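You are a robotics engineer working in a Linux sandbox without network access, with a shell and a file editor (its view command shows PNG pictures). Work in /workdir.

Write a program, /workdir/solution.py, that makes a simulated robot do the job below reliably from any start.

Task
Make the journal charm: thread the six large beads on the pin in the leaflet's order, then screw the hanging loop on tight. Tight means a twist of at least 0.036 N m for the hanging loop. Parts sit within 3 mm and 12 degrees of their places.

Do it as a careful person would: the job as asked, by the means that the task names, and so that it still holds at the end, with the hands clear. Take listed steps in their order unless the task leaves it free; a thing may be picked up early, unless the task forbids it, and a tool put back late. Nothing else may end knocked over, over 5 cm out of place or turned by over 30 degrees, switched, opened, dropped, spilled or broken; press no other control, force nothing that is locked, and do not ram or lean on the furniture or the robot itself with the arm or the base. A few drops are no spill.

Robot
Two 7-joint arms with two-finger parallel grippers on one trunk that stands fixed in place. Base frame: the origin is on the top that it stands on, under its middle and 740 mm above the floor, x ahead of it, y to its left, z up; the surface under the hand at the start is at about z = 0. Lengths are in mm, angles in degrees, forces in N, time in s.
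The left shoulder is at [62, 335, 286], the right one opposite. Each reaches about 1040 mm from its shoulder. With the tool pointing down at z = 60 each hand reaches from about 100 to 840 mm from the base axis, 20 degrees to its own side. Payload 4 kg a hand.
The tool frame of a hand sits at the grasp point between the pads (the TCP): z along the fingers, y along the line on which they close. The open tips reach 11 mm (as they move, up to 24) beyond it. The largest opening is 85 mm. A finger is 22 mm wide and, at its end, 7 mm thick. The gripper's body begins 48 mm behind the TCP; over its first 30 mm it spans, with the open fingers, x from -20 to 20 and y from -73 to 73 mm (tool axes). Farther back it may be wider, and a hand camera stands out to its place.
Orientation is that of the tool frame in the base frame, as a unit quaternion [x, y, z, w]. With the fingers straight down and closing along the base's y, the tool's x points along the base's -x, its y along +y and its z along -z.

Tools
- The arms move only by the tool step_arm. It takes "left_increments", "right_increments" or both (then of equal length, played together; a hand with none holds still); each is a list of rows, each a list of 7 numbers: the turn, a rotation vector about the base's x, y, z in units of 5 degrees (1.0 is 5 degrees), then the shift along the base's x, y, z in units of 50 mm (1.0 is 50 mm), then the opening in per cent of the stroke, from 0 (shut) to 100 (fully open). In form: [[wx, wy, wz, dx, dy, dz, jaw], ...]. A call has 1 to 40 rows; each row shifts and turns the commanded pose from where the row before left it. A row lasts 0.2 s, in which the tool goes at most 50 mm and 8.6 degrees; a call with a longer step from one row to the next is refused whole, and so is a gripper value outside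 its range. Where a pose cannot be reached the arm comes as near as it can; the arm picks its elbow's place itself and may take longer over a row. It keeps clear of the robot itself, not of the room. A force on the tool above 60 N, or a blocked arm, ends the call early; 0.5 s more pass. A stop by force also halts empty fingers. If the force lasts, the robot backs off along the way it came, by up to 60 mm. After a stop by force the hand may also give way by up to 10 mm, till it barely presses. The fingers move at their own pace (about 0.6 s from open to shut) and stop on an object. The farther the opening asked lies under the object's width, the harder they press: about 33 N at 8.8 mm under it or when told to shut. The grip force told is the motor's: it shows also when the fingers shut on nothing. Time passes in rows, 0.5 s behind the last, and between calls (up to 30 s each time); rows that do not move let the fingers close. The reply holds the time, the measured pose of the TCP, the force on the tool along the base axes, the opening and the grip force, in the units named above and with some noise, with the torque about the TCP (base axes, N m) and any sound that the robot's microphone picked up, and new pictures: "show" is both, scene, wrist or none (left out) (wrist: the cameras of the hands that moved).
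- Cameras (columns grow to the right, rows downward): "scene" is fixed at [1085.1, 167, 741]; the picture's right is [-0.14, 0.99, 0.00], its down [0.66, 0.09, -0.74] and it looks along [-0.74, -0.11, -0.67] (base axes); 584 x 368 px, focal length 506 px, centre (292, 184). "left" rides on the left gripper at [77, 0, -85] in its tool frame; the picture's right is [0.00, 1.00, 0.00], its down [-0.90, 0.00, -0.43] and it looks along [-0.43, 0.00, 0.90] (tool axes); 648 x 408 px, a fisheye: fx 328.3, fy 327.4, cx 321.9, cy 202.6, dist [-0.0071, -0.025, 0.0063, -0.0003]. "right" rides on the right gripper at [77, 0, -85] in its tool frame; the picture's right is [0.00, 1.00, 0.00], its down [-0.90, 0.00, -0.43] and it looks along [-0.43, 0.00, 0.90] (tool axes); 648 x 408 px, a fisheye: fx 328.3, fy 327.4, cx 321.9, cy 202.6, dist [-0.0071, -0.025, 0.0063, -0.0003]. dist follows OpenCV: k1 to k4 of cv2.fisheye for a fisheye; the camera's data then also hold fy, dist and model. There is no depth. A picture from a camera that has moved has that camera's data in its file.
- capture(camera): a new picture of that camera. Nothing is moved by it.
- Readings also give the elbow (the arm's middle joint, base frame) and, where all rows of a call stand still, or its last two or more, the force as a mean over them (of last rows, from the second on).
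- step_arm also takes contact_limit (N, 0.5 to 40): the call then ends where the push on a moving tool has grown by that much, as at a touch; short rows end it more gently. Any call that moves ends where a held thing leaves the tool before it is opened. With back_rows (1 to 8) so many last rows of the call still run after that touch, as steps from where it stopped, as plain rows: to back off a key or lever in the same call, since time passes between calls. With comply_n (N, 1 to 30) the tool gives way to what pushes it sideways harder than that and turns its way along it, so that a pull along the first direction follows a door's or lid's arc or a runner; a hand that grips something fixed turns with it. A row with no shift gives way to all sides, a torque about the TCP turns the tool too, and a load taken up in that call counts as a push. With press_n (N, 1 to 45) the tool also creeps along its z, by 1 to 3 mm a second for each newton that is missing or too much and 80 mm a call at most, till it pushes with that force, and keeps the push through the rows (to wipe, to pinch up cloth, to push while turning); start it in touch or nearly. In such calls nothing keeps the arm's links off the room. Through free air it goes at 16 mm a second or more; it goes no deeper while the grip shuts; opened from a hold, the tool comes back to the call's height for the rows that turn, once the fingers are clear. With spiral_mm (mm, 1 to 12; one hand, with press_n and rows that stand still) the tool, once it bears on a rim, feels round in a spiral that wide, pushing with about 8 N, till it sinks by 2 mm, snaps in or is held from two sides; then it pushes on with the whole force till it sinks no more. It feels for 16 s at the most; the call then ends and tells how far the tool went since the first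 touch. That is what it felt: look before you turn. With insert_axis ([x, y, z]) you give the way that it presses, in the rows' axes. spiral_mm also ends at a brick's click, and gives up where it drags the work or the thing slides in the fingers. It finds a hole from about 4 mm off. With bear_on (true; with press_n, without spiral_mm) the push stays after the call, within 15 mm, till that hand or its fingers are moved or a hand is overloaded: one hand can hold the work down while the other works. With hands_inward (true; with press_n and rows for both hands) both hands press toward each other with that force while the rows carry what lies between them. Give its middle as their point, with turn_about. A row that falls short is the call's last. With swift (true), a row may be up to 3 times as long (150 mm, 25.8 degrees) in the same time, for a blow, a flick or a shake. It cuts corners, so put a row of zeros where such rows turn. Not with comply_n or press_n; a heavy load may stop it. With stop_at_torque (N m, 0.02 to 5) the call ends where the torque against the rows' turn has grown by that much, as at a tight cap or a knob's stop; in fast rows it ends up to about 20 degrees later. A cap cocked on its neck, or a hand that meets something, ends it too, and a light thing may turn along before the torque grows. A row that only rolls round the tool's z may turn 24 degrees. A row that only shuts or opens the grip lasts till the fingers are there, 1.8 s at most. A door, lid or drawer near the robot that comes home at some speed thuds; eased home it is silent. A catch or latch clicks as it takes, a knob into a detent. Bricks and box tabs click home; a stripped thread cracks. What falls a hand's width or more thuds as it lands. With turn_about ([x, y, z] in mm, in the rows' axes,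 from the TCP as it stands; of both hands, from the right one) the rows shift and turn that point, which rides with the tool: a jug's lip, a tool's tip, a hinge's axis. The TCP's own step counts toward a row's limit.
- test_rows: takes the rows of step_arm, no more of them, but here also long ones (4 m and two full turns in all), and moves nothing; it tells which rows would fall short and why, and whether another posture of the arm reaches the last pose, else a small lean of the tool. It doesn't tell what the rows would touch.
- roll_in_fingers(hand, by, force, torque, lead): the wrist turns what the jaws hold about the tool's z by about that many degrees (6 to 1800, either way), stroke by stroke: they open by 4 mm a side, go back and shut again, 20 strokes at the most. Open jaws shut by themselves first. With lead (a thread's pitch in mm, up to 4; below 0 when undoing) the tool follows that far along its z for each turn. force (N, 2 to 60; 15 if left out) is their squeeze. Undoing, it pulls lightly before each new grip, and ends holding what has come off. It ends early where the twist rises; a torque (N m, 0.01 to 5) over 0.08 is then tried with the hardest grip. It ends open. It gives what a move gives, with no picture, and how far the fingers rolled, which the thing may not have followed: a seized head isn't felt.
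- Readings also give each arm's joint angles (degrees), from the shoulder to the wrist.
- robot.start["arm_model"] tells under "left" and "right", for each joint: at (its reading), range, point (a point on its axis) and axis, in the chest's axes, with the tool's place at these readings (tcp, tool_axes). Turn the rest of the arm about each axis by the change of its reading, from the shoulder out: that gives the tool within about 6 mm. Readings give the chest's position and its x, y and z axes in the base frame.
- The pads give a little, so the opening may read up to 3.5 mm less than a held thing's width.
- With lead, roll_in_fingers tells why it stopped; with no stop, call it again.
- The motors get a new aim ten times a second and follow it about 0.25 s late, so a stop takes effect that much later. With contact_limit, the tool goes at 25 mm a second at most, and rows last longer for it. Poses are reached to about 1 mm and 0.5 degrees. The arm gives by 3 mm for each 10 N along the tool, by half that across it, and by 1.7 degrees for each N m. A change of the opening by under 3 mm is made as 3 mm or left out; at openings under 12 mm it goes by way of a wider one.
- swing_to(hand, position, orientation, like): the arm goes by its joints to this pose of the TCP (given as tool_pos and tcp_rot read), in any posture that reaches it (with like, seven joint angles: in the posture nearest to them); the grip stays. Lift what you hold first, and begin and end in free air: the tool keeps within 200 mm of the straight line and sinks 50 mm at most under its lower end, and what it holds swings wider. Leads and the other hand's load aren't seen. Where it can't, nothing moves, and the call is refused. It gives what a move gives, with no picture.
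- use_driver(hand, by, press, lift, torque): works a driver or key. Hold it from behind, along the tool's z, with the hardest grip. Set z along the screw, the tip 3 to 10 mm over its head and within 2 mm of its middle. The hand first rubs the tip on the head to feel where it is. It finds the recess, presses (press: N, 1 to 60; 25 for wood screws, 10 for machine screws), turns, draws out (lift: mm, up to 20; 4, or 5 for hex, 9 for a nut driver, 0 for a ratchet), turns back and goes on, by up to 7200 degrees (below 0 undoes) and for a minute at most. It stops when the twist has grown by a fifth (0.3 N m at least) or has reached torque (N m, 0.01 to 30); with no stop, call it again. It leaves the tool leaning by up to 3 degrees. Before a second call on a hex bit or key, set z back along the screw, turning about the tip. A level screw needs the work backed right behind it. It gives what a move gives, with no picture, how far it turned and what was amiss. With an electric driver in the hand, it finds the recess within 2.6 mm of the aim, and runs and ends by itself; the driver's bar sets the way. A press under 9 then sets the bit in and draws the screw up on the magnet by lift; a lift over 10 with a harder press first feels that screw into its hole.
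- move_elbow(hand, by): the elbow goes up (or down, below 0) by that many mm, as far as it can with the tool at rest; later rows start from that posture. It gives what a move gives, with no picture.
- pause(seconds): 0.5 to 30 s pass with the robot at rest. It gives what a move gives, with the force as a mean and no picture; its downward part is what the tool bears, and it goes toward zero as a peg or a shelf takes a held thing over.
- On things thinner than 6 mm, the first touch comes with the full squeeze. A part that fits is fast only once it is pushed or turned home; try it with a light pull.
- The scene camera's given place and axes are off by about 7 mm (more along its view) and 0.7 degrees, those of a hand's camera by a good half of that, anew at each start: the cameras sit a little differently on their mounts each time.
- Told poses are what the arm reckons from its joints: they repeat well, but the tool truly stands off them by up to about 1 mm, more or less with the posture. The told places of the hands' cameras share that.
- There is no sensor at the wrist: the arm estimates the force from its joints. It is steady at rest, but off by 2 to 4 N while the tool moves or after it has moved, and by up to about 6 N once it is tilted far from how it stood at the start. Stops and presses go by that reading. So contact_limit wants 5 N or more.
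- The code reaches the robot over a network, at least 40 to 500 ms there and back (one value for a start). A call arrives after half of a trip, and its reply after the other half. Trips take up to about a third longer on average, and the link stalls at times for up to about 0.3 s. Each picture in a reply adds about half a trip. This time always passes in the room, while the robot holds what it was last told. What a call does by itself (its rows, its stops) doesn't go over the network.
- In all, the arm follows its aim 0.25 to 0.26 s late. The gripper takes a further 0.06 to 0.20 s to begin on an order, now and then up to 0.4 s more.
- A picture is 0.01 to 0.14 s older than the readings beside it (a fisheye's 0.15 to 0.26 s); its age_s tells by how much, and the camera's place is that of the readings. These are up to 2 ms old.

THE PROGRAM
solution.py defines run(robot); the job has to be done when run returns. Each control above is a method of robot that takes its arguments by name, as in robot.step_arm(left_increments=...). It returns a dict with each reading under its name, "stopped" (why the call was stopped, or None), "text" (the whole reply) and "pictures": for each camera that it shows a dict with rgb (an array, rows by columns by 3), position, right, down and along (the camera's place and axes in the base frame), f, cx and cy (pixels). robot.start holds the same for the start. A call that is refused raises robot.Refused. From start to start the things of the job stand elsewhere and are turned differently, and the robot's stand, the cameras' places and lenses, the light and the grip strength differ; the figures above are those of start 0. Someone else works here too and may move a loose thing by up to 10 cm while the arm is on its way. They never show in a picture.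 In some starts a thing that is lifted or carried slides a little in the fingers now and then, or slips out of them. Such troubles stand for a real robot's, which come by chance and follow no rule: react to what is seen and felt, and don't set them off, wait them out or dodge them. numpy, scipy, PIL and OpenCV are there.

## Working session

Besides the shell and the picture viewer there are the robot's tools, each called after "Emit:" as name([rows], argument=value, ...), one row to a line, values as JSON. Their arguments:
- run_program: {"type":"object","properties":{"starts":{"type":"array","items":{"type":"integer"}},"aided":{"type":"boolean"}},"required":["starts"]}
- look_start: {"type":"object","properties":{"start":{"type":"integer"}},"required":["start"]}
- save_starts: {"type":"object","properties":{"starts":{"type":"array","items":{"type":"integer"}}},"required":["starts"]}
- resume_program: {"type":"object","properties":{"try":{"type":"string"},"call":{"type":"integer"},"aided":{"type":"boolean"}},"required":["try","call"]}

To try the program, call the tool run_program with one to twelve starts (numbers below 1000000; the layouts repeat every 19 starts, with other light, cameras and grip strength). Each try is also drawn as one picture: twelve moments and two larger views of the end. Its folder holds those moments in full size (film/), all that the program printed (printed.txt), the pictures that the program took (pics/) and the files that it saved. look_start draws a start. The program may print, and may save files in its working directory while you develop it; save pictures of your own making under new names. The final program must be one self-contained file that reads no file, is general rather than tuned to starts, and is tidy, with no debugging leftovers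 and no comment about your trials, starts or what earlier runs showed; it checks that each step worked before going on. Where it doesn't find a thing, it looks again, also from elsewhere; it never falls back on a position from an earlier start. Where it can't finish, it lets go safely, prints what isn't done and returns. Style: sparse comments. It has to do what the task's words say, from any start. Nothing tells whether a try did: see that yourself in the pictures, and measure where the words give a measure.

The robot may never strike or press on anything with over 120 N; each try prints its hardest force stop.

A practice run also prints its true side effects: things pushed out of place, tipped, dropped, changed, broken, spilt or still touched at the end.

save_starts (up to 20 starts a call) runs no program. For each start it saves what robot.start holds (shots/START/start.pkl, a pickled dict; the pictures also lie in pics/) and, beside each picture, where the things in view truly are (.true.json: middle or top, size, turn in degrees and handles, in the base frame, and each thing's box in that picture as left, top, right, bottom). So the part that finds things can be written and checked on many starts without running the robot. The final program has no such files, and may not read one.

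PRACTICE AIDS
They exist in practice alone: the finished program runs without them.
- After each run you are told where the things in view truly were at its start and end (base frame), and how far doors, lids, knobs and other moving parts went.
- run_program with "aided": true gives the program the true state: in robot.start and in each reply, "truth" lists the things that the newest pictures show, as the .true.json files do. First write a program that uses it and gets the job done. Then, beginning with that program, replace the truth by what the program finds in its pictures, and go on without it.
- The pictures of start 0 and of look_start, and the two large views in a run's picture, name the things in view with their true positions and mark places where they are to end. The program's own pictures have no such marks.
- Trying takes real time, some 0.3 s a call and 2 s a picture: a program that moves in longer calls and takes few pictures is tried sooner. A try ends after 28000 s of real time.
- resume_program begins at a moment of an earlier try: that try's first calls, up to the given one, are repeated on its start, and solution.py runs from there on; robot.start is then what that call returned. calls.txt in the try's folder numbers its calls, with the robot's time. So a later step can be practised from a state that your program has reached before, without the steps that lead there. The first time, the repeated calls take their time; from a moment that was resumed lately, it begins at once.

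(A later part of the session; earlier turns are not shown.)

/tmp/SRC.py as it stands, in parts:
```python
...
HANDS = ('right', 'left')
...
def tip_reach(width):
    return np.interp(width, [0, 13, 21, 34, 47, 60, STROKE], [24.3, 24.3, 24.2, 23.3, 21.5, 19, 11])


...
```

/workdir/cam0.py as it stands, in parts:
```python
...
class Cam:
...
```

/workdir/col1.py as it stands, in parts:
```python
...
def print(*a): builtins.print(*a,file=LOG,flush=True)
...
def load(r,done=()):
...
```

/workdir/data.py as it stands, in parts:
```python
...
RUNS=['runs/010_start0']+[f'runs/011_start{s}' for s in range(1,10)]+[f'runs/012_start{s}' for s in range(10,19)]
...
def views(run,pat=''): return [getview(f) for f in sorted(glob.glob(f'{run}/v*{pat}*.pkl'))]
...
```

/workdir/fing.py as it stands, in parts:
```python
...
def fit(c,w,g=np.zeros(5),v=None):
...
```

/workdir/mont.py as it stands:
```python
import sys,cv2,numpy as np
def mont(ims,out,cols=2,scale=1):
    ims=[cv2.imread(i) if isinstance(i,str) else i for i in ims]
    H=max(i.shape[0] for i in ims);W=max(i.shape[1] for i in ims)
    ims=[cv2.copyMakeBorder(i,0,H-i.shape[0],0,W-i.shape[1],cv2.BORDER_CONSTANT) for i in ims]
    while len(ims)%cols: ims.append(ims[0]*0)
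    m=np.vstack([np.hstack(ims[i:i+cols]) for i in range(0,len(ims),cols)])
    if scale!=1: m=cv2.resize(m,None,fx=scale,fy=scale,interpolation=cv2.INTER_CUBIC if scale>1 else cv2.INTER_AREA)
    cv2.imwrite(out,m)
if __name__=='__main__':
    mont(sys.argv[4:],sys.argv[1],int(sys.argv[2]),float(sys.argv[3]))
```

View /workdir/pics/m.png

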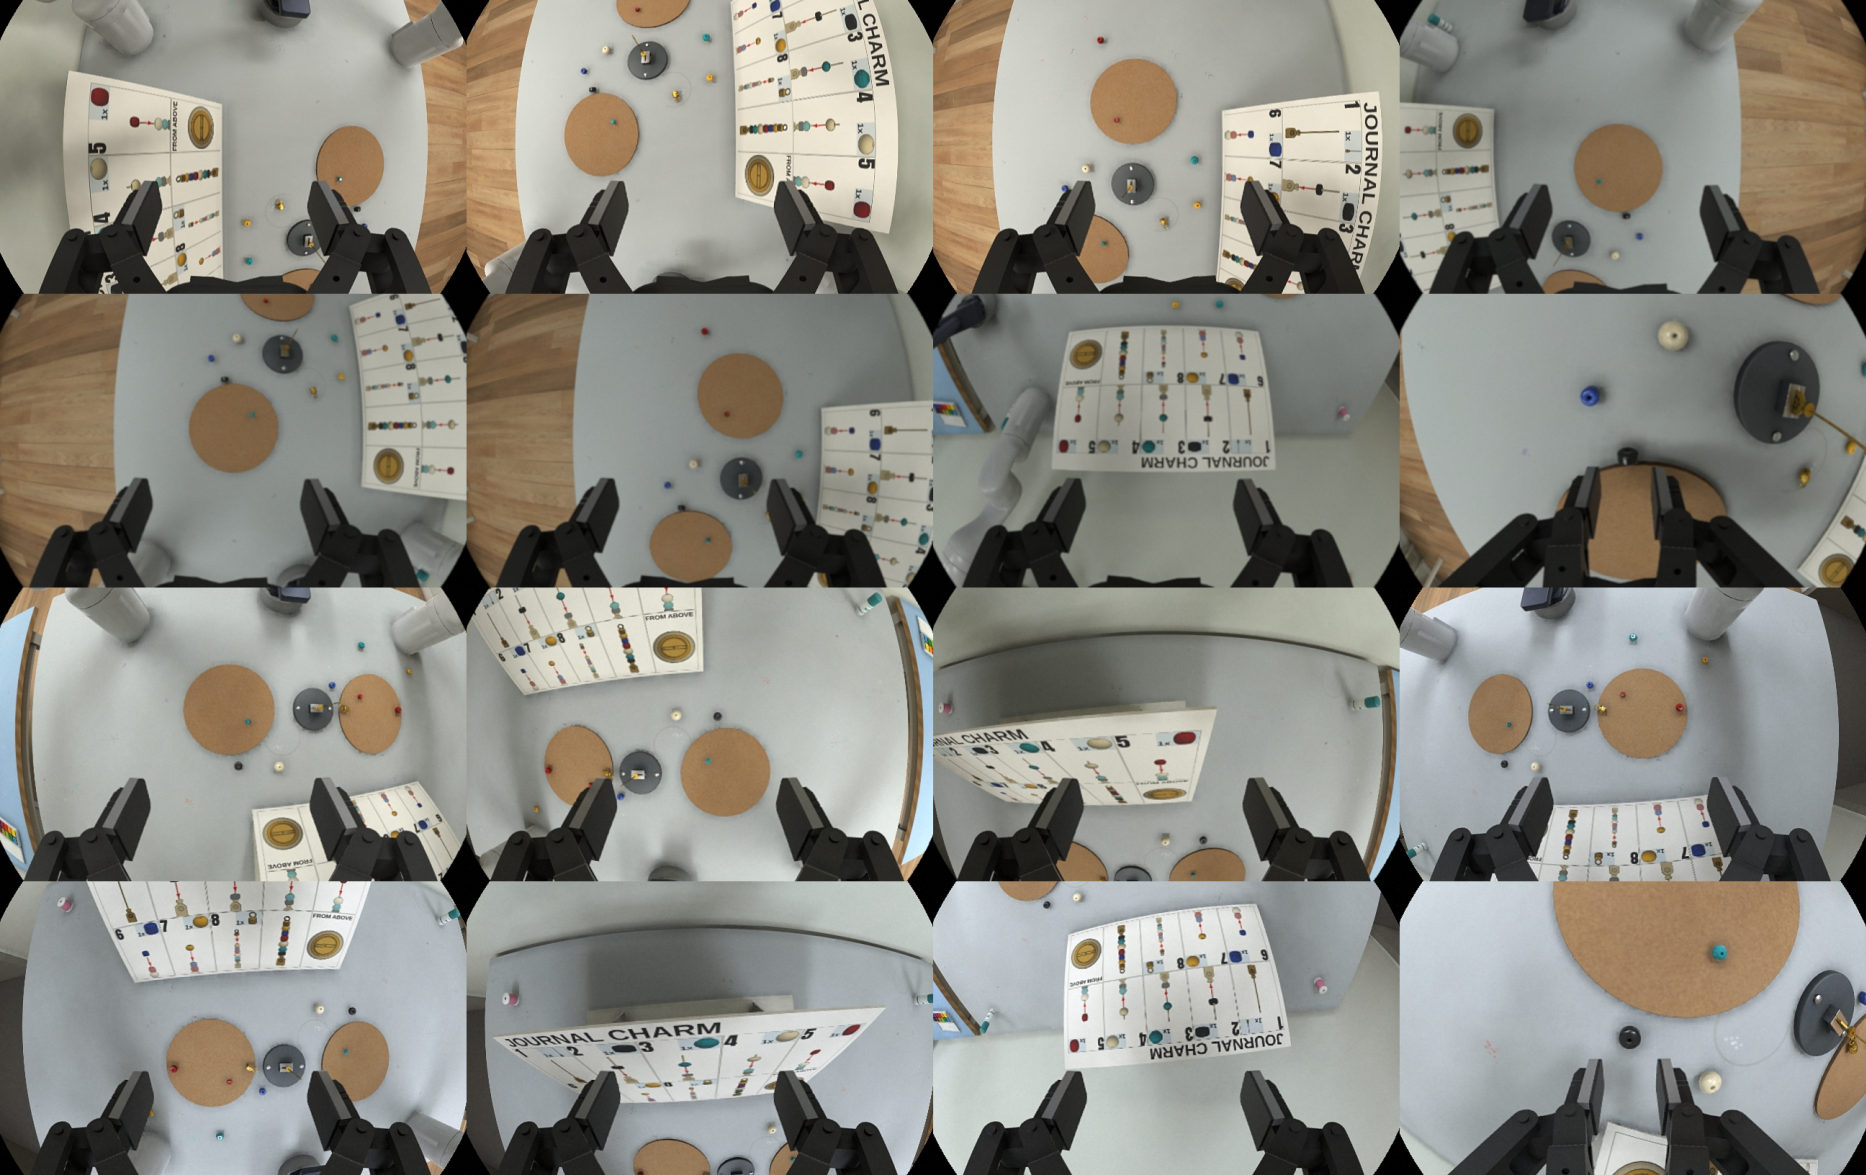

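```bash
cd /workdir && cat > tcal.py <<'E'
from data import *
import copy
def finger_outline(width):
    tip, half = tip_reach(width) - .25, width / 2 + .1
    points, outward = [], []
    for s in (-1, 1):
        edges = [([(x, s * half, tip) for x in np.linspace(-6, 6, 7)], (0, 0, 1)),
                 ([(-10.45, s * half, tip - z) for z in np.linspace(6, 32, 10)], (-1, 0, 0)),
                 ([(10.45, s * (half + y), tip - 2) for y in range(1, 6)], (0, 0, 1))]
        for edge, out in edges:
            points += edge
            outward += [out] * len(edge)
    return np.array(points), np.array(outward, float)
import fing
G=np.array([-.24,.09,1.3,.2,.2])
for run in RUNS:
    out={}
    for h in HANDS:
        V=[v for v in views(run,'survey')+views(run,'leaflet') if v.hand==h]
        r=[]
        for v in V:
            P=pickle.load(open(v.f,'rb'))['P']; x,res,ok,K,E,n=fing.fit(fing.Cam(P),v.width,G); r.append(np.r_[x,res[ok].std(),v.width])
        r=np.array(r); print(run[5:],h,np.median(r,0),r[:,:3].std(0), P['f'],P['cx'],P['cy'])
E
python tcal.py; cat fing2.py; sed -n 1,80p ba.py
```

```text
010_start0 right [-2.61  0.98  4.8  -0.05 -0.31 -0.05  0.14 85.1 ] [0.01 0.08 0.02] 328.3 321.9 202.6
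010_start0 left [ 0.35  1.57  5.15 -0.25  0.03  0.27  0.13 85.1 ] [0.04 0.16 0.03] 328.3 321.9 202.6
011_start1 right [ 4.07 -0.45 -9.34 -0.09  0.01 -0.02  0.16 85.2 ] [0.04 0.06 0.02] 328.3 321.9 202.6
011_start1 left [ 0.49  0.68 -3.46  0.01 -0.02 -0.03  0.09 85.2 ] [0.02 0.04 0.02] 328.3 321.9 202.6
011_start2 right [ 0.06 -3.84  8.14  0.31 -0.08 -0.09  0.14 85.1 ] [0.03 0.12 0.04] 328.3 321.9 202.6
011_start2 left [ 0.67  0.96  0.44  0.06 -0.03 -0.24  0.1  85.1 ] [0.02 0.1  0.03] 328.3 321.9 202.6
011_start3 right [ 3.93 -1.55 -8.07  0.1  -0.04 -0.05  0.15 85.1 ] [0.02 0.08 0.01] 328.3 321.9 202.6
011_start3 left [ 4.12  3.85 -5.26  0.19  0.09 -0.04  0.22 85.1 ] [0.02 0.02 0.02] 328.3 321.9 202.6
011_start4 right [ 2.27  0.34 -1.08  0.18 -0.01 -0.08  0.13 85.3 ] [0.01 0.05 0.04] 328.3 321.9 202.6
011_start4 left [ 3.27 -0.17 -3.26  0.04  0.05 -0.31  0.13 85.3 ] [0.06 0.05 0.05] 328.3 321.9 202.6
011_start5 right [-2.09 -1.84  7.31  0.18 -0.06  0.02  0.21 85.1 ] [0.02 0.09 0.02] 328.3 321.9 202.6
011_start5 left [-2.   -1.26 -0.11  0.24  0.09 -0.15  0.21 85.1 ] [0.06 0.04 0.07] 328.3 321.9 202.6
011_start6 right [ 3.82 -0.01 -7.42  0.07 -0.1  -0.2   0.14 85.2 ] [0.1  0.19 0.09] 328.3 321.9 202.6
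011_start6 left [-3.75  2.79  0.69 -0.23  0.01 -0.01  0.2  85.2 ] [0.04 0.27 0.04] 328.3 321.9 202.6
011_start7 right [-0.2   1.02  3.11  0.01  0.02  0.11  0.16 85.1 ] [0.04 0.11 0.05] 328.3 321.9 202.6
011_start7 left [-5.38 -1.96  2.82 -0.31 -0.08  0.07  0.13 85.1 ] [0.03 0.17 0.05] 328.3 321.9 202.6
011_start8 right [-5.62  4.67  2.27 -0.28  0.14  0.04  0.21 85.1 ] [0.17 0.11 0.19] 328.3 321.9 202.6
011_start8 left [-1.37 -7.17 -0.61 -0.22 -0.02 -0.17  0.17 85.1 ] [0.03 0.1  0.01] 328.3 321.9 202.6
011_start9 right [ 0.2   0.35 -2.14 -0.11 -0.02 -0.05  0.18 85.2 ] [0.01 0.12 0.03] 328.3 321.9 202.6
011_start9 left [ 2.01  0.08  0.17 -0.06  0.12 -0.14  0.13 85.2 ] [0.07 0.06 0.05] 328.3 321.9 202.6
012_start10 right [ 0.51 -5.14  0.15  0.47  0.07 -0.19  0.28 85.2 ] [0.01 0.18 0.1 ] 328.3 321.9 202.6
012_start10 left [-0.83 -0.71 -1.97 -0.12 -0.01 -0.33  0.13 85.2 ] [0.04 0.09 0.03] 328.3 321.9 202.6
012_start11 right [-5.72 -2.39  5.49  0.15 -0.08  0.49  0.23 85.3 ] [0.09 0.16 0.07] 328.3 321.9 202.6
012_start11 left [-5.86 -1.71  5.25 -0.03 -0.2  -0.03  0.14 85.3 ] [0.09 0.03 0.08] 328.3 321.9 202.6
012_start12 right [-0.57 -2.19 -3.28  0.07 -0.03 -0.09  0.1  85.2 ] [0.03 0.01 0.03] 328.3 321.9 202.6
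012_start12 left [ 2.31  1.07 -3.93 -0.03 -0.04  0.07  0.22 85.2 ] [0.03 0.07 0.06] 328.3 321.9 202.6
012_start13 right [ 6.43  1.47 -2.85  0.04 -0.   -0.08  0.13 85.1 ] [0.01 0.05 0.03] 328.3 321.9 202.6
012_start13 left [ 0.83  0.6  -3.35 -0.11  0.06 -0.04  0.13 85.1 ] [0.01 0.04 0.02] 328.3 321.9 202.6
012_start14 right [ 0.6   1.34  5.12 -0.09  0.05  0.22  0.11 85.1 ] [0.03 0.12 0.04] 328.3 321.9 202.6
012_start14 left [ 3.22  1.4   0.84  0.04  0.03  0.2   0.23 85.1 ] [0.03 0.1  0.02] 328.3 321.9 202.6
012_start15 right [ 0.13  0.4  -4.63 -0.03  0.06 -0.24  0.17 85.3 ] [0.03 0.09 0.05] 328.3 321.9 202.6
012_start15 left [-5.13 -0.46  7.98  0.16  0.05 -0.23  0.14 85.3 ] [0.05 0.1  0.02] 328.3 321.9 202.6
012_start16 right [ 1.56  2.45  2.62  0.11 -0.07 -0.26  0.15 85.3 ] [0.   0.   0.02] 328.3 321.9 202.6
012_start16 left [-1.46  1.68  2.47 -0.16 -0.04  0.27  0.16 85.3 ] [0.02 0.23 0.03] 328.3 321.9 202.6
012_start17 right [ 1.83  4.36 -6.34 -0.32 -0.04  0.44  0.09 85.2 ] [0.05 0.2  0.03] 328.3 321.9 202.6
012_start17 left [ 4.17 -0.5   2.33  0.12  0.02  0.04  0.12 85.2 ] [0.03 0.05 0.02] 328.3 321.9 202.6
012_start18 right [-0.61 -0.99  0.64 -0.19 -0.06 -0.23  0.2  85.1 ] [0.07 0.25 0.08] 328.3 321.9 202.6
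012_start18 left [ 4.92 -1.02 -1.09 -0.14 -0.01  0.07  0.11 85.1 ] [0.02 0.05 0.04] 328.3 321.9 202.6
from fing import *
D=[]
for run in ('009_start1','009_start7'):
  for h in('right','left'):
    m=pickle.load(open(f'runs/{run}/mount_{h}.pk','rb'))
    for f in sorted(glob.glob(f'runs/{run}/p*_{h}.pkl')):
        P,l,t=pickle.load(open(f,'rb')); w=l[h+'_gripper_width']; c=Cam(P)
        v,r,ok,K,E,n=fit(c,w); D.append((run+h,m,c,w,ok,K,E,n))
keys=sorted({d[0] for d in D}); M={d[0]:d[1] for d in D}
ws=[12,21,34,47,60,85]
def f(x,ret=0):
    g=x[:5]; out=[]
    for k,m,c,w,ok,K,E,n in D:
        t=x[11+3*keys.index(k):][:3]; gg=g.copy(); gg[0]+=np.interp(w,ws,np.r_[x[5:10],0]); 
        X,N,T,K=outline(w*(1+x[10]/100),gg); out.append(((tcam(c,np.r_[m[:3]+t,m[3:]]).proj(X)-E)*n).sum(1)*ok)
    if ret: return out
    return np.r_[np.concatenate(out),x[11:]*.5,x[10]*3]
r=least_squares(f,np.zeros(23),loss='soft_l1',f_scale=.2); print(r.x[:5],r.x[5:11]); print(r.x[11:].reshape(-1,3))
o=f(r.x,1)
for d,e in list(zip(D,o))[:16]: print(d[3],np.array([np.median(e[d[4]&(d[5]==k)]) for k in range(4)]),e.std().round(2))
print(o[0])
from fing import *
import sys
def blob(c,X,D,col):
    u=c.proj(X); r=c.f[0]*D/2/np.linalg.norm(X-c.pos)
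    if not(30<u[0]<618 and 25<u[1]<380): return None
    for it in range(3):
        W=int(r*1.5+(18 if it==0 else 4)); x0,y0=int(u[0])-W,int(u[1])-W
        if x0<0 or y0<0 or x0+2*W>=648 or y0+2*W>=408: return None
        p=c.rgb[y0:y0+2*W+1,x0:x0+2*W+1].astype(float)+6
        s={'red':np.log(p[...,0]/p[...,1]),'blue':np.log(p[...,2]/p[...,0]),'teal':np.log(p[...,1]/p[...,0])}[col]
        bg=np.median(np.r_[s[0],s[-1],s[:,0],s[:,-1]]); fg=np.sort(s.ravel())[-int(r*r)]
        if fg-bg<.4: return None
        s=cv2.resize(s,None,fx=4,fy=4,interpolation=cv2.INTER_LINEAR)
        m=(s>bg+.35*(fg-bg)).astype(np.uint8); cs=cv2.findContours(m,cv2.RETR_EXTERNAL,cv2.CHAIN_APPROX_NONE)[0]
        M=cv2.moments(cv2.convexHull(max(cs,key=cv2.contourArea)))
        u=np.array([M['m10'],M['m01']])/M['m00']/4-.375+[x0,y0]
    a=M['m00']/16/(np.pi*r*r)
    return u if .85<a<1.5 else None
for run in ('009_start1','009_start7'):
  for h in('right','left'):
    data=[pickle.load(open(f,'rb')) for f in sorted(glob.glob(f'runs/{run}/p*_{h}.pkl'))]
    T={}
    for d in data:
        for t in d[2]:
            if 'bead' in t['name'] and t['name'].split()[-2] in('red','blue','teal') and np.linalg.norm(np.array(t['centre'])-[500,45,0])<190: T[t['name']]=t
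    names=list(T); X0=np.array([T[n]['centre'] for n in names])
    obs=[]
    for i,(P,l,t) in enumerate(data):
        c=Cam(P)
        for j,n in enumerate(names):
            u=blob(c,X0[j],T[n]['size'][0],n.split()[-2])
            if u is not None: obs.append((i,j,u))
    for mode in('cam','tool'):
      for freef in (0,1):
        base=[]
        for P,l,t in data:
            c=Cam(P)
            if mode=='cam': R=c.R@C0.T; base.append((c,R,c.pos-R@P0))
            else: base.append((c,Rot.from_quat(l[h+'_tcp_rot']).as_matrix(),np.array(l[h+'_tool_pos'])))
        def f(v):
            X=v[7:].reshape(-1,3); out=[]; cs=[]
            for c,R,p in base: t=tcam(c,v[:6]); t.f=c.f*(1+v[6]*freef/100); cs.append(t)
            for i,j,u in obs: c,R,p=base[i]; out.append(cs[i].proj(R.T@(X[j]-p))-u)
            return np.r_[np.ravel(out),v[6]*.001]
        r=least_squares(f,np.r_[np.zeros(7),X0.ravel()],loss='soft_l1',f_scale=.5)
        print(run,h,mode,len(obs),r.x[:7],'med',np.median(abs(r.fun)).round(2),'dX',(r.x[7:].reshape(-1,3)-X0).mean(0))
        if mode=='cam' and not freef: pickle.dump(r.x[:6],open(f'runs/{run}/mount_{h}.pk','wb'))
```

```bash
cd /workdir && ls && cat src/a_base.py src/b_room.py
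```

```text
ba.py
cam0.py
col.py
col1.py
data.py
ex1.py
ex2.py
ex3.py
ex4.py
ex5.py
fing.py
fing2.py
geo.py
kin0.py
lib0.py
lib1.py
mont.py
pics
runs
shots
solution.py
src
start0
tcal.py
tplan.py
truth.py
"""Journal charm: thread six beads on the pin in the leaflet's order, then screw the loop on."""
import itertools
from dataclasses import dataclass, field

import cv2
import numpy as np
from scipy.optimize import least_squares
from scipy.spatial.transform import Rotation

HANDS = ('right', 'left')
SIDE = {'right': 1, 'left': -1}
UP = np.array([0., 0., 1.])

UPPER_ARM, FOREARM, WRIST = 420.8, 314.3, 309.5
JOINT_MIN = np.array([-175, -126, -175, 2, -175, -117, -175.])
JOINT_MAX = np.array([175, 126, 175, 145, 175, 117, 175.])
STROKE, PAD_HALF = 85., 11.
LENS_PLACE = np.array([77., 0., -85.])
LENS_AXES = Rotation.from_matrix([[0, -.9025, -.4307], [1, 0, 0], [0, -.4307, .9025]]).as_matrix()

PIN_TIP, PIN_COLLAR = 125., 41.
STAND_RADIUS, STAND_TOP = 40., 9.
COASTER_RADIUS, COASTER_TOP = 86.5, 6.
SHEET_HALF, SHEET_DEPTH, SHEET_TOP, SHEET_SLOPE = 210., 193., 265., np.radians(62)


@dataclass(frozen=True)
class Kind:
    name: str
    radius: float
    half: float     # half the length along the hole
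    end: float      # radius of the end faces
    tint: tuple     # log(R/G), log(G/B) and log brightness, all against the table


BEADS = [Kind('black bead', 8., 4.5, 6.2, (.02, -.01, -1.1)),
         Kind('teal bead', 8.5, 7., 4.5, (-.95, -.02, -.4)),
         Kind('cream bead', 9.5, 8., 4., (.08, .15, .1)),
         Kind('red bead', 7.5, 7.5, 4.7, (1.1, .07, -.9)),
         Kind('blue bead', 6.5, 6., 5., (-.22, -.55, -.6)),
         Kind('yellow bead', 7.5, 6., 3.7, (.26, .86, -.3))]
LOOP = Kind('hanging loop', 6., 6., 5.5, (.23, .7, -.5))    # its cap; the ring stands on one end
RING_OFFSET, RING_RADIUS = 11.5, 4.5
HOVER = 22.


@dataclass
class Thing:
    kind: Kind
    centre: np.ndarray
    axis: np.ndarray = field(default_factory=UP.copy)
    floor: float = 0.


class Trouble(Exception):
    """A step did not work out; the caller may try it again."""


# ---------------------------------------------------------------- geometry

def norm(v):
    return np.linalg.norm(v, axis=-1)


def unit(v):
    return v / (norm(v)[..., None] + 1e-12)


def vec(*parts):
    return np.stack(np.broadcast_arrays(*parts), -1).astype(float)


def grid(*axes):
    return np.stack(np.meshgrid(*axes, indexing='ij'), -1).reshape(-1, len(axes))


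def heading(degrees):
    a = np.radians(degrees)
    return vec(np.cos(a), np.sin(a), 0)


def turn(axis, degrees):
    a = np.radians(degrees)
    j, k = (axis + 1) % 3, (axis + 2) % 3
    R = np.zeros(np.shape(a) + (3, 3))
    R[..., axis, axis] = 1
    R[..., j, j] = R[..., k, k] = np.cos(a)
    R[..., k, j], R[..., j, k] = np.sin(a), -np.sin(a)
    return R


def apply(R, v):
    return np.einsum('...ij,...j->...i', R, v)


def attitude(yaw, pitch):
    """Fingers down, closing level; a positive pitch raises the camera's side."""
    return turn(2, yaw) @ np.diag([-1., 1., -1.]) @ turn(1, pitch)


def tip_reach(width):
    return np.interp(width, [0, 13, 21, 34, 47, 60, STROKE], [24.3, 24.3, 24.2, 23.3, 21.5, 19, 11])


def shoulder(hand):
    return np.array([60., -330. * SIDE[hand], 285.8])


def forward(hand, q):
    """Elbow, wrist, tool place and tool axes at the joint angles q."""
    s = SIDE[hand]
    R = turn(2, s * q[..., 0]) @ turn(1, q[..., 1])
    elbow = shoulder(hand) + UPPER_ARM * R[..., 2]
    R = R @ turn(2, -s * q[..., 2]) @ turn(1, q[..., 3])
    wrist = elbow + FOREARM * R[..., 2]
    R = R @ turn(2, -s * q[..., 4]) @ turn(1, q[..., 5]) @ turn(2, 180 - s * q[..., 6])
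    return elbow, wrist, wrist + WRIST * R[..., 2], R


def inverse(hand, p, R, flipped):
    """Elbow-up joint angles; `flipped` picks the wrist that bends the other way."""
    s = SIDE[hand]
    d = p - WRIST * R[..., 2] - shoulder(hand)
    cosine = (norm(d) ** 2 - UPPER_ARM ** 2 - FOREARM ** 2) / (2 * UPPER_ARM * FOREARM)
    bend = np.arccos(np.clip(cosine, -1, 1))
    lean = np.arctan2(norm(d[..., :2]), d[..., 2])
    lean = lean - np.arctan2(FOREARM * np.sin(bend), UPPER_ARM + FOREARM * np.cos(bend))
    q1, q2, q4 = np.degrees([np.arctan2(d[..., 1], d[..., 0]), lean, bend])
    M = np.swapaxes(turn(2, q1) @ turn(1, q2 + q4), -1, -2) @ R @ turn(2, 180)
    sign = np.where(flipped, -1, 1)
    q5 = np.degrees(np.arctan2(sign * M[..., 1, 2], sign * M[..., 0, 2]))
    q6 = np.degrees(np.arccos(np.clip(M[..., 2, 2], -1, 1))) * sign
    q7 = np.degrees(np.arctan2(sign * M[..., 2, 1], -sign * M[..., 2, 0]))
    return vec(s * q1, q2, 0, q4, -s * q5, q6, -s * q7)


def joint_room(q):
    """Degrees left to the nearest limit; a stretched elbow counts as one."""
    room = np.minimum(q - JOINT_MIN, JOINT_MAX - q)
    room[..., 3] = np.minimum(2 * (JOINT_MAX[3] - q[..., 3]), q[..., 3] - 15)
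    return room.min(-1)


# ---------------------------------------------------------------- planning

def hand_spheres(width):
    """Rows of x, y, z and radius in the tool frame."""
    tip, half = tip_reach(width), width / 2
    rows = [(0, 0, z, 46) for z in (-115, -155, -200, -250)]
    rows += [(77, 0, -92, 26), (45, 0, -108, 20), (0, 0, -66, 20)]
    for s in (-1, 1):
        rows += [(x, s * (half + y), tip - 1.5, 1.5) for x in (-9.5, 0, 9.5) for y in (1.5, 5.5)]
        rows += [(x, s * (half + 5), tip - 10, 5) for x in (-6.5, 6.5)]
        rows += [(x, s * (half + 8), tip - 24, 8) for x in (-5, 5)]
        rows += [(0, s * (half + 19), tip - 44, 17), (0, s * 50, -58, 23), (0, s * 30, -88, 34),
                 (55, s * 25, -175, 28)]
    return np.array(rows, float)


def capsule_distance(points, a, b):
    a, b = np.asarray(a, np.float32), np.asarray(b, np.float32)
    d, along = points - a, b - a
    t = np.clip(d @ along / (along @ along), 0, 1)
    return norm(d - t[..., None] * along)


@dataclass
class Leaflet:
    foot: np.ndarray    # middle of the front edge
    facing: float       # degrees

    def face_point(self, across, up):
        front = heading(self.facing)
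        slope = np.sin(SHEET_SLOPE) * UP - np.cos(SHEET_SLOPE) * front
        return self.foot + across[..., None] * np.cross(UP, front) + up[..., None] * slope

    def distance(self, points):
        front = heading(self.facing)
        d = points - self.foot
        ahead, z = d @ front, d[..., 2]
        return np.maximum.reduce([abs(d @ np.cross(UP, front)) - SHEET_HALF, z - SHEET_TOP,
                                  ahead * np.sin(SHEET_SLOPE) + z * np.cos(SHEET_SLOPE),
                                  ahead, -ahead - SHEET_DEPTH])

    def wall_distance(self, points):
        back = -heading(90 * round(self.facing / 90))
        limit = max(self.foot @ back + SHEET_DEPTH - 10, 415)
        return limit - points @ back


class Room:
    """What is known to stand on the table, and collision-free motion among it."""

    def __init__(self):
        self.leaflet = None
        self.pin = None
        self.stack = []
        self.capped = False
        self.coasters = []
        self.things = {}
        self.clutter = []
        self.joints = {}

    def stack_top(self):
        return PIN_COLLAR + sum(2 * kind.half for kind in self.stack)

    def floor_at(self, point):
        if any(norm(point[:2] - c) < COASTER_RADIUS for c in self.coasters):
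            return COASTER_TOP
        on_stand = self.pin is not None and norm(point[:2] - self.pin) < STAND_RADIUS
        return STAND_TOP if on_stand else 0.

    def posts(self, skip, floor):
        """Upright cylinders as (xy, radius, top)."""
        posts = [(c, COASTER_RADIUS + 1, COASTER_TOP) for c in self.coasters if floor < COASTER_TOP]
        posts += [(c[:2], 8, c[2] + 6) for c in self.clutter]
        for kind, thing in self.things.items():
            if kind is not skip:
                size = 18 if kind is LOOP else kind.radius + 2
                posts.append((thing.centre[:2], size, thing.centre[2] + size))
        if self.pin is not None:
            posts += [(self.pin, STAND_RADIUS + 1, STAND_TOP), (self.pin, 22, 26),
                      (self.pin, 10, self.stack_top() - 1.5), (self.pin, 2, PIN_TIP)]
            if self.capped and skip is not LOOP:
                posts.append((self.pin, 8, PIN_TIP + 21))
        return posts

    def clearance(self, hand, q, width, skip=None, floor=-1.):
        """Least distances at each posture from the small things and from the large ones.

        The fingertips may come down to `floor` if one is given."""
        elbow, wrist, p, R = forward(hand, q)
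        spheres = hand_spheres(width)
        t = np.linspace(0, 1, 6)[:, None]
        points = np.concatenate([
            p[:, None] + spheres[:, :3] @ np.swapaxes(R, 1, 2),
            elbow[:, None] + t * (wrist - elbow)[:, None],
            shoulder(hand) + t[2:5] * (elbow - shoulder(hand))[:, None]], 1).astype(np.float32)
        radii = np.r_[spheres[:, 3], np.full(9, 56)]
        z = points[..., 2]

        other = HANDS[hand == HANDS[0]]
        elbow, wrist, p, R = forward(other, self.joints[other])
        capsules = [(shoulder(other) * [1, 1, 0], shoulder(other), 58), (shoulder(other), elbow, 62),
                    (elbow, wrist, 62), (wrist, p - 60 * R[:, 2], 95),
                    ((0, 0, 0), (0, 0, 50), 55), ((-80, 0, 95), (60, 0, 95), 38), ((0, 0, 100), (-170, 0, 900), 32)]
        large = [capsule_distance(points, a, b) - r for a, b, r in capsules]
        own = capsule_distance(points, shoulder(hand) * [1, 1, 0], shoulder(hand)) - 58
        large.append(np.where(np.arange(len(radii)) < len(spheres), own, np.inf))
        large.append(np.where(radii > 20, z, np.inf))
        if self.leaflet is None:
            large.append(np.where(points[..., 0] > 150, z - SHEET_TOP, np.inf))
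            large += [points[..., 1] + 425, 720 - points[..., 0]]
        else:
            large += [self.leaflet.distance(points), self.leaflet.wall_distance(points)]
        small = [z + (0 if floor < 0 else 50)]
        for xy, radius, top in self.posts(skip, floor):
            out, over = norm(points[..., :2] - np.float32(xy)) - radius, z - top
            small.append(np.hypot(np.maximum(out, 0), np.maximum(over, 0)) + np.minimum(np.maximum(out, over), 0))
        return np.array([(np.minimum.reduce(gaps) - radii).min(1) for gaps in (small, large)])

    def rate(self, hand, places, axes, width, margin, skip=None, floor=-1.):
        """Best posture and its cost for runs of poses: places (n, steps, 3), axes (n, 3, 3)."""
        q = inverse(hand, places[None], axes[None, :, None], np.array([False, True])[:, None, None])
        room = joint_room(q).min(-1)
        ok = (room > 5) & (abs(np.diff(q, axis=2)).max((2, 3), initial=0) < 50)
        small, large = gaps = np.full((2,) + ok.shape, -np.inf)
        if ok.any():
            gaps[:, ok] = self.clearance(hand, q[ok].reshape(-1, 7), width, skip, floor) \
                .reshape(2, -1, places.shape[1]).min(2)
        first = q[:, :, 0]
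        cost = (.4 * np.maximum(25 - room, 0) + 2 * np.maximum(margin + 4 - small, 0) + .25 * np.maximum(45 - large, 0)
                + .2 * np.maximum(20 - abs(q[..., 5]).min(-1), 0) + .02 * abs(first[..., 4]))
        cost[(small < margin) | (large < 8)] = np.inf
        best = cost.argmin(0), np.arange(len(places))
        return first[best], cost[best]

    def path(self, hand, start, goal, width):
        """Postures to swing through, lifted over whatever is in the way."""
        def lifted(q):
            _, _, p, R = forward(hand, q)
            ways = inverse(hand, p + np.array([40, 90, 150, 230, 320])[:, None] * UP, R, q[5] < 0)
            return [q] + list(ways[joint_room(ways) > 2])

        def free(a, b):
            key = a.tobytes(), b.tobytes()
            if key not in known:
                t = np.linspace(0, 1, int(abs(b - a).max() / 1.2) + 2)[:, None]
                known[key] = self.clearance(hand, a + t * (b - a), width).min() >= margin
            return known[key]

        known = {}
        ends = self.clearance(hand, np.array([start, goal]), width).min()
        between = [np.array([(start[0] + goal[0]) / 2, q2, 0, 90 - q2, 0, 90, (start[6] + goal[6]) / 2])
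                   for q2 in (15, -10)]
        routes = [[start, a, *via, b, goal] for a in lifted(start) for b in lifted(goal)
                  for via in [[]] + [[q] for q in between]]
        routes.sort(key=lambda r: norm(np.diff(r, axis=0)[:, :6]).sum())
        for margin in (min(25, ends - 1), min(10, ends - 3)):
            for route in routes:
                legs = [(a, b) for a, b in zip(route, route[1:]) if a is not b]
                if all(free(a, b) for a, b in legs):
                    return [a + (b - a) * t for a, b in legs
                            for t in np.linspace(0, 1, int(abs(b - a)[:6].max() / 60) + 2)[1:]]
            known.clear()
        raise Trouble('no free way for the %s arm' % hand)

    def viewpoint(self, target, distances, width, hands=HANDS, yaws=range(0, 360, 15), pitches=(0, 13, 25)):
        """A hand and posture from which the target is in the open part of the picture."""
        yaw, pitch, far = grid(yaws, pitches, distances).T
        R = attitude(yaw, pitch)
        p = target - apply(R, LENS_PLACE + far[:, None] * unit(np.array([-.24, 0, 1])))
        found = []
        for hand in hands:
            q, cost = self.rate(hand, p[:, None], R, width, 18)
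            cost += .15 * abs(far - distances[0]) + .05 * abs(pitch - pitches[0])
            cost += .03 * norm((q - self.joints[hand]) * [1, 1, 1, 1, 1, 1, .3])
            if self.leaflet is not None:
                lens = p + R @ LENS_PLACE
                sight = target + np.linspace(0, 1, 12)[:, None, None] * (lens - target)
                cost += 30 * (self.leaflet.distance(sight).min(0) < 0)
            found.append((cost.min(), hand, q[cost.argmin()]))
        cost, hand, q = min(found, key=lambda f: f[0])
        if not np.isfinite(cost):
            raise Trouble('no place to look from')
        return hand, q

    def threading_poses(self, hand, kind, held, pitch, yaws=np.arange(0, 360, 15.)):
        """Postures and costs, by yaw, for a thing at `held` in the tool frame above the pin."""
        R = attitude(yaws, pitch)
        over = np.r_[self.pin, PIN_TIP + kind.half] - R @ held
        depth = 4 if kind is LOOP else 2 * kind.half + 4
        places = over[:, None] + np.array([[0, 0, HOVER], [0, 0, -depth]])
        return self.rate(hand, places, R, 2 * kind.radius + 8, .3, kind)

    def grips(self, thing, hands=HANDS, thread=True):
        """The best way to take a thing so that it can then be held with its hole upright."""
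        kind, upright = thing.kind, abs(thing.axis[2]) > np.cos(np.radians(4))
        if upright or not thread:
            yaws = np.arange(0, 360, 7.5)
        else:
            yaws = np.degrees(np.arctan2(thing.axis[1], thing.axis[0])) + np.array([0, 180])
        yaw, pitch, slide, gap, lift = grid(yaws, (0, 15, -15, 30, -30), (0, 3, -3, 6, -6), (7, 3.5), (0, 5.5)).T
        R = attitude(yaw, pitch)
        sin, cos = np.sin(np.radians(pitch)), np.cos(np.radians(pitch))
        rise = thing.centre[2] - thing.floor - (1.2 + lift)
        if kind is LOOP and upright:
            rise -= 1.5
        # The centre lies `deep` behind the finger's end; a leaning finger holds it nearer to its low corner.
        inset = np.where(pitch == 0, PAD_HALF, np.minimum(rise / (abs(sin) + cos), PAD_HALF))
        x = np.where(pitch == 0, slide, -np.sign(pitch) * (PAD_HALF - inset))
        deep = (rise - inset * abs(sin)) / cos
        held = vec(x, 0, tip_reach(2 * kind.radius) - deep)
        p = thing.centre - apply(R, held)
        axis = apply(np.swapaxes(R, 1, 2), thing.axis)
        tilt = np.degrees(np.arctan2(axis[:, 0], -axis[:, 2]))
        if kind is not LOOP:
            tilt = (tilt + 70) % 180 - 70
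        base = .35 * abs(pitch) + .7 * abs(slide) + 2 * (gap < 5) + 8 * np.maximum(3.2 - deep, 0)
        base += .25 * np.maximum(-tilt, 0) + 4 * (lift > 0)
        base[(deep < 1.2) | ((pitch != 0) & (slide != 0))] = np.inf
        best, later = Grip(np.inf), {}
        steps = np.array([0, 12, 35, 70])[:, None] * UP
        for level in np.unique(np.ceil(base[np.isfinite(base)] / 3)):
            if 3 * (level - 1) > best.cost:
                break
            for hand, opening in itertools.product(hands, (7, 3.5)):
                chosen = np.flatnonzero((np.ceil(base / 3) == level) & (gap == opening))
                if not len(chosen):
                    continue
                width = 2 * (kind.radius + opening)
                q, cost = self.rate(hand, p[chosen, None] + steps, R[chosen], width, .2, kind, thing.floor)
                cost += base[chosen] + .02 * norm((q - self.joints[hand]) * [1, 1, 1, 1, 1, 1, .3])
                for n in np.argsort(cost):
                    i = chosen[n]
                    if cost[n] >= best.cost:
                        break
                    key = hand, *held[i], round(tilt[i] / 5)
                    if key not in later:
                        later[key] = self.threading_poses(hand, kind, held[i], tilt[i])[1].min() if thread else 0
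                    if cost[n] + later[key] < best.cost:
                        best = Grip(cost[n] + later[key], hand, p[i], R[i], q[n, 5] < 0, width, held[i], tilt[i])
        return best


@dataclass
class Grip:
    cost: float
    hand: str = None
    place: np.ndarray = None
    axes: np.ndarray = None
    flipped: bool = False
    width: float = 0.
    held: np.ndarray = None     # the thing's centre in the tool frame
    pitch: float = 0.           # the tool's pitch that stands the hole upright
```

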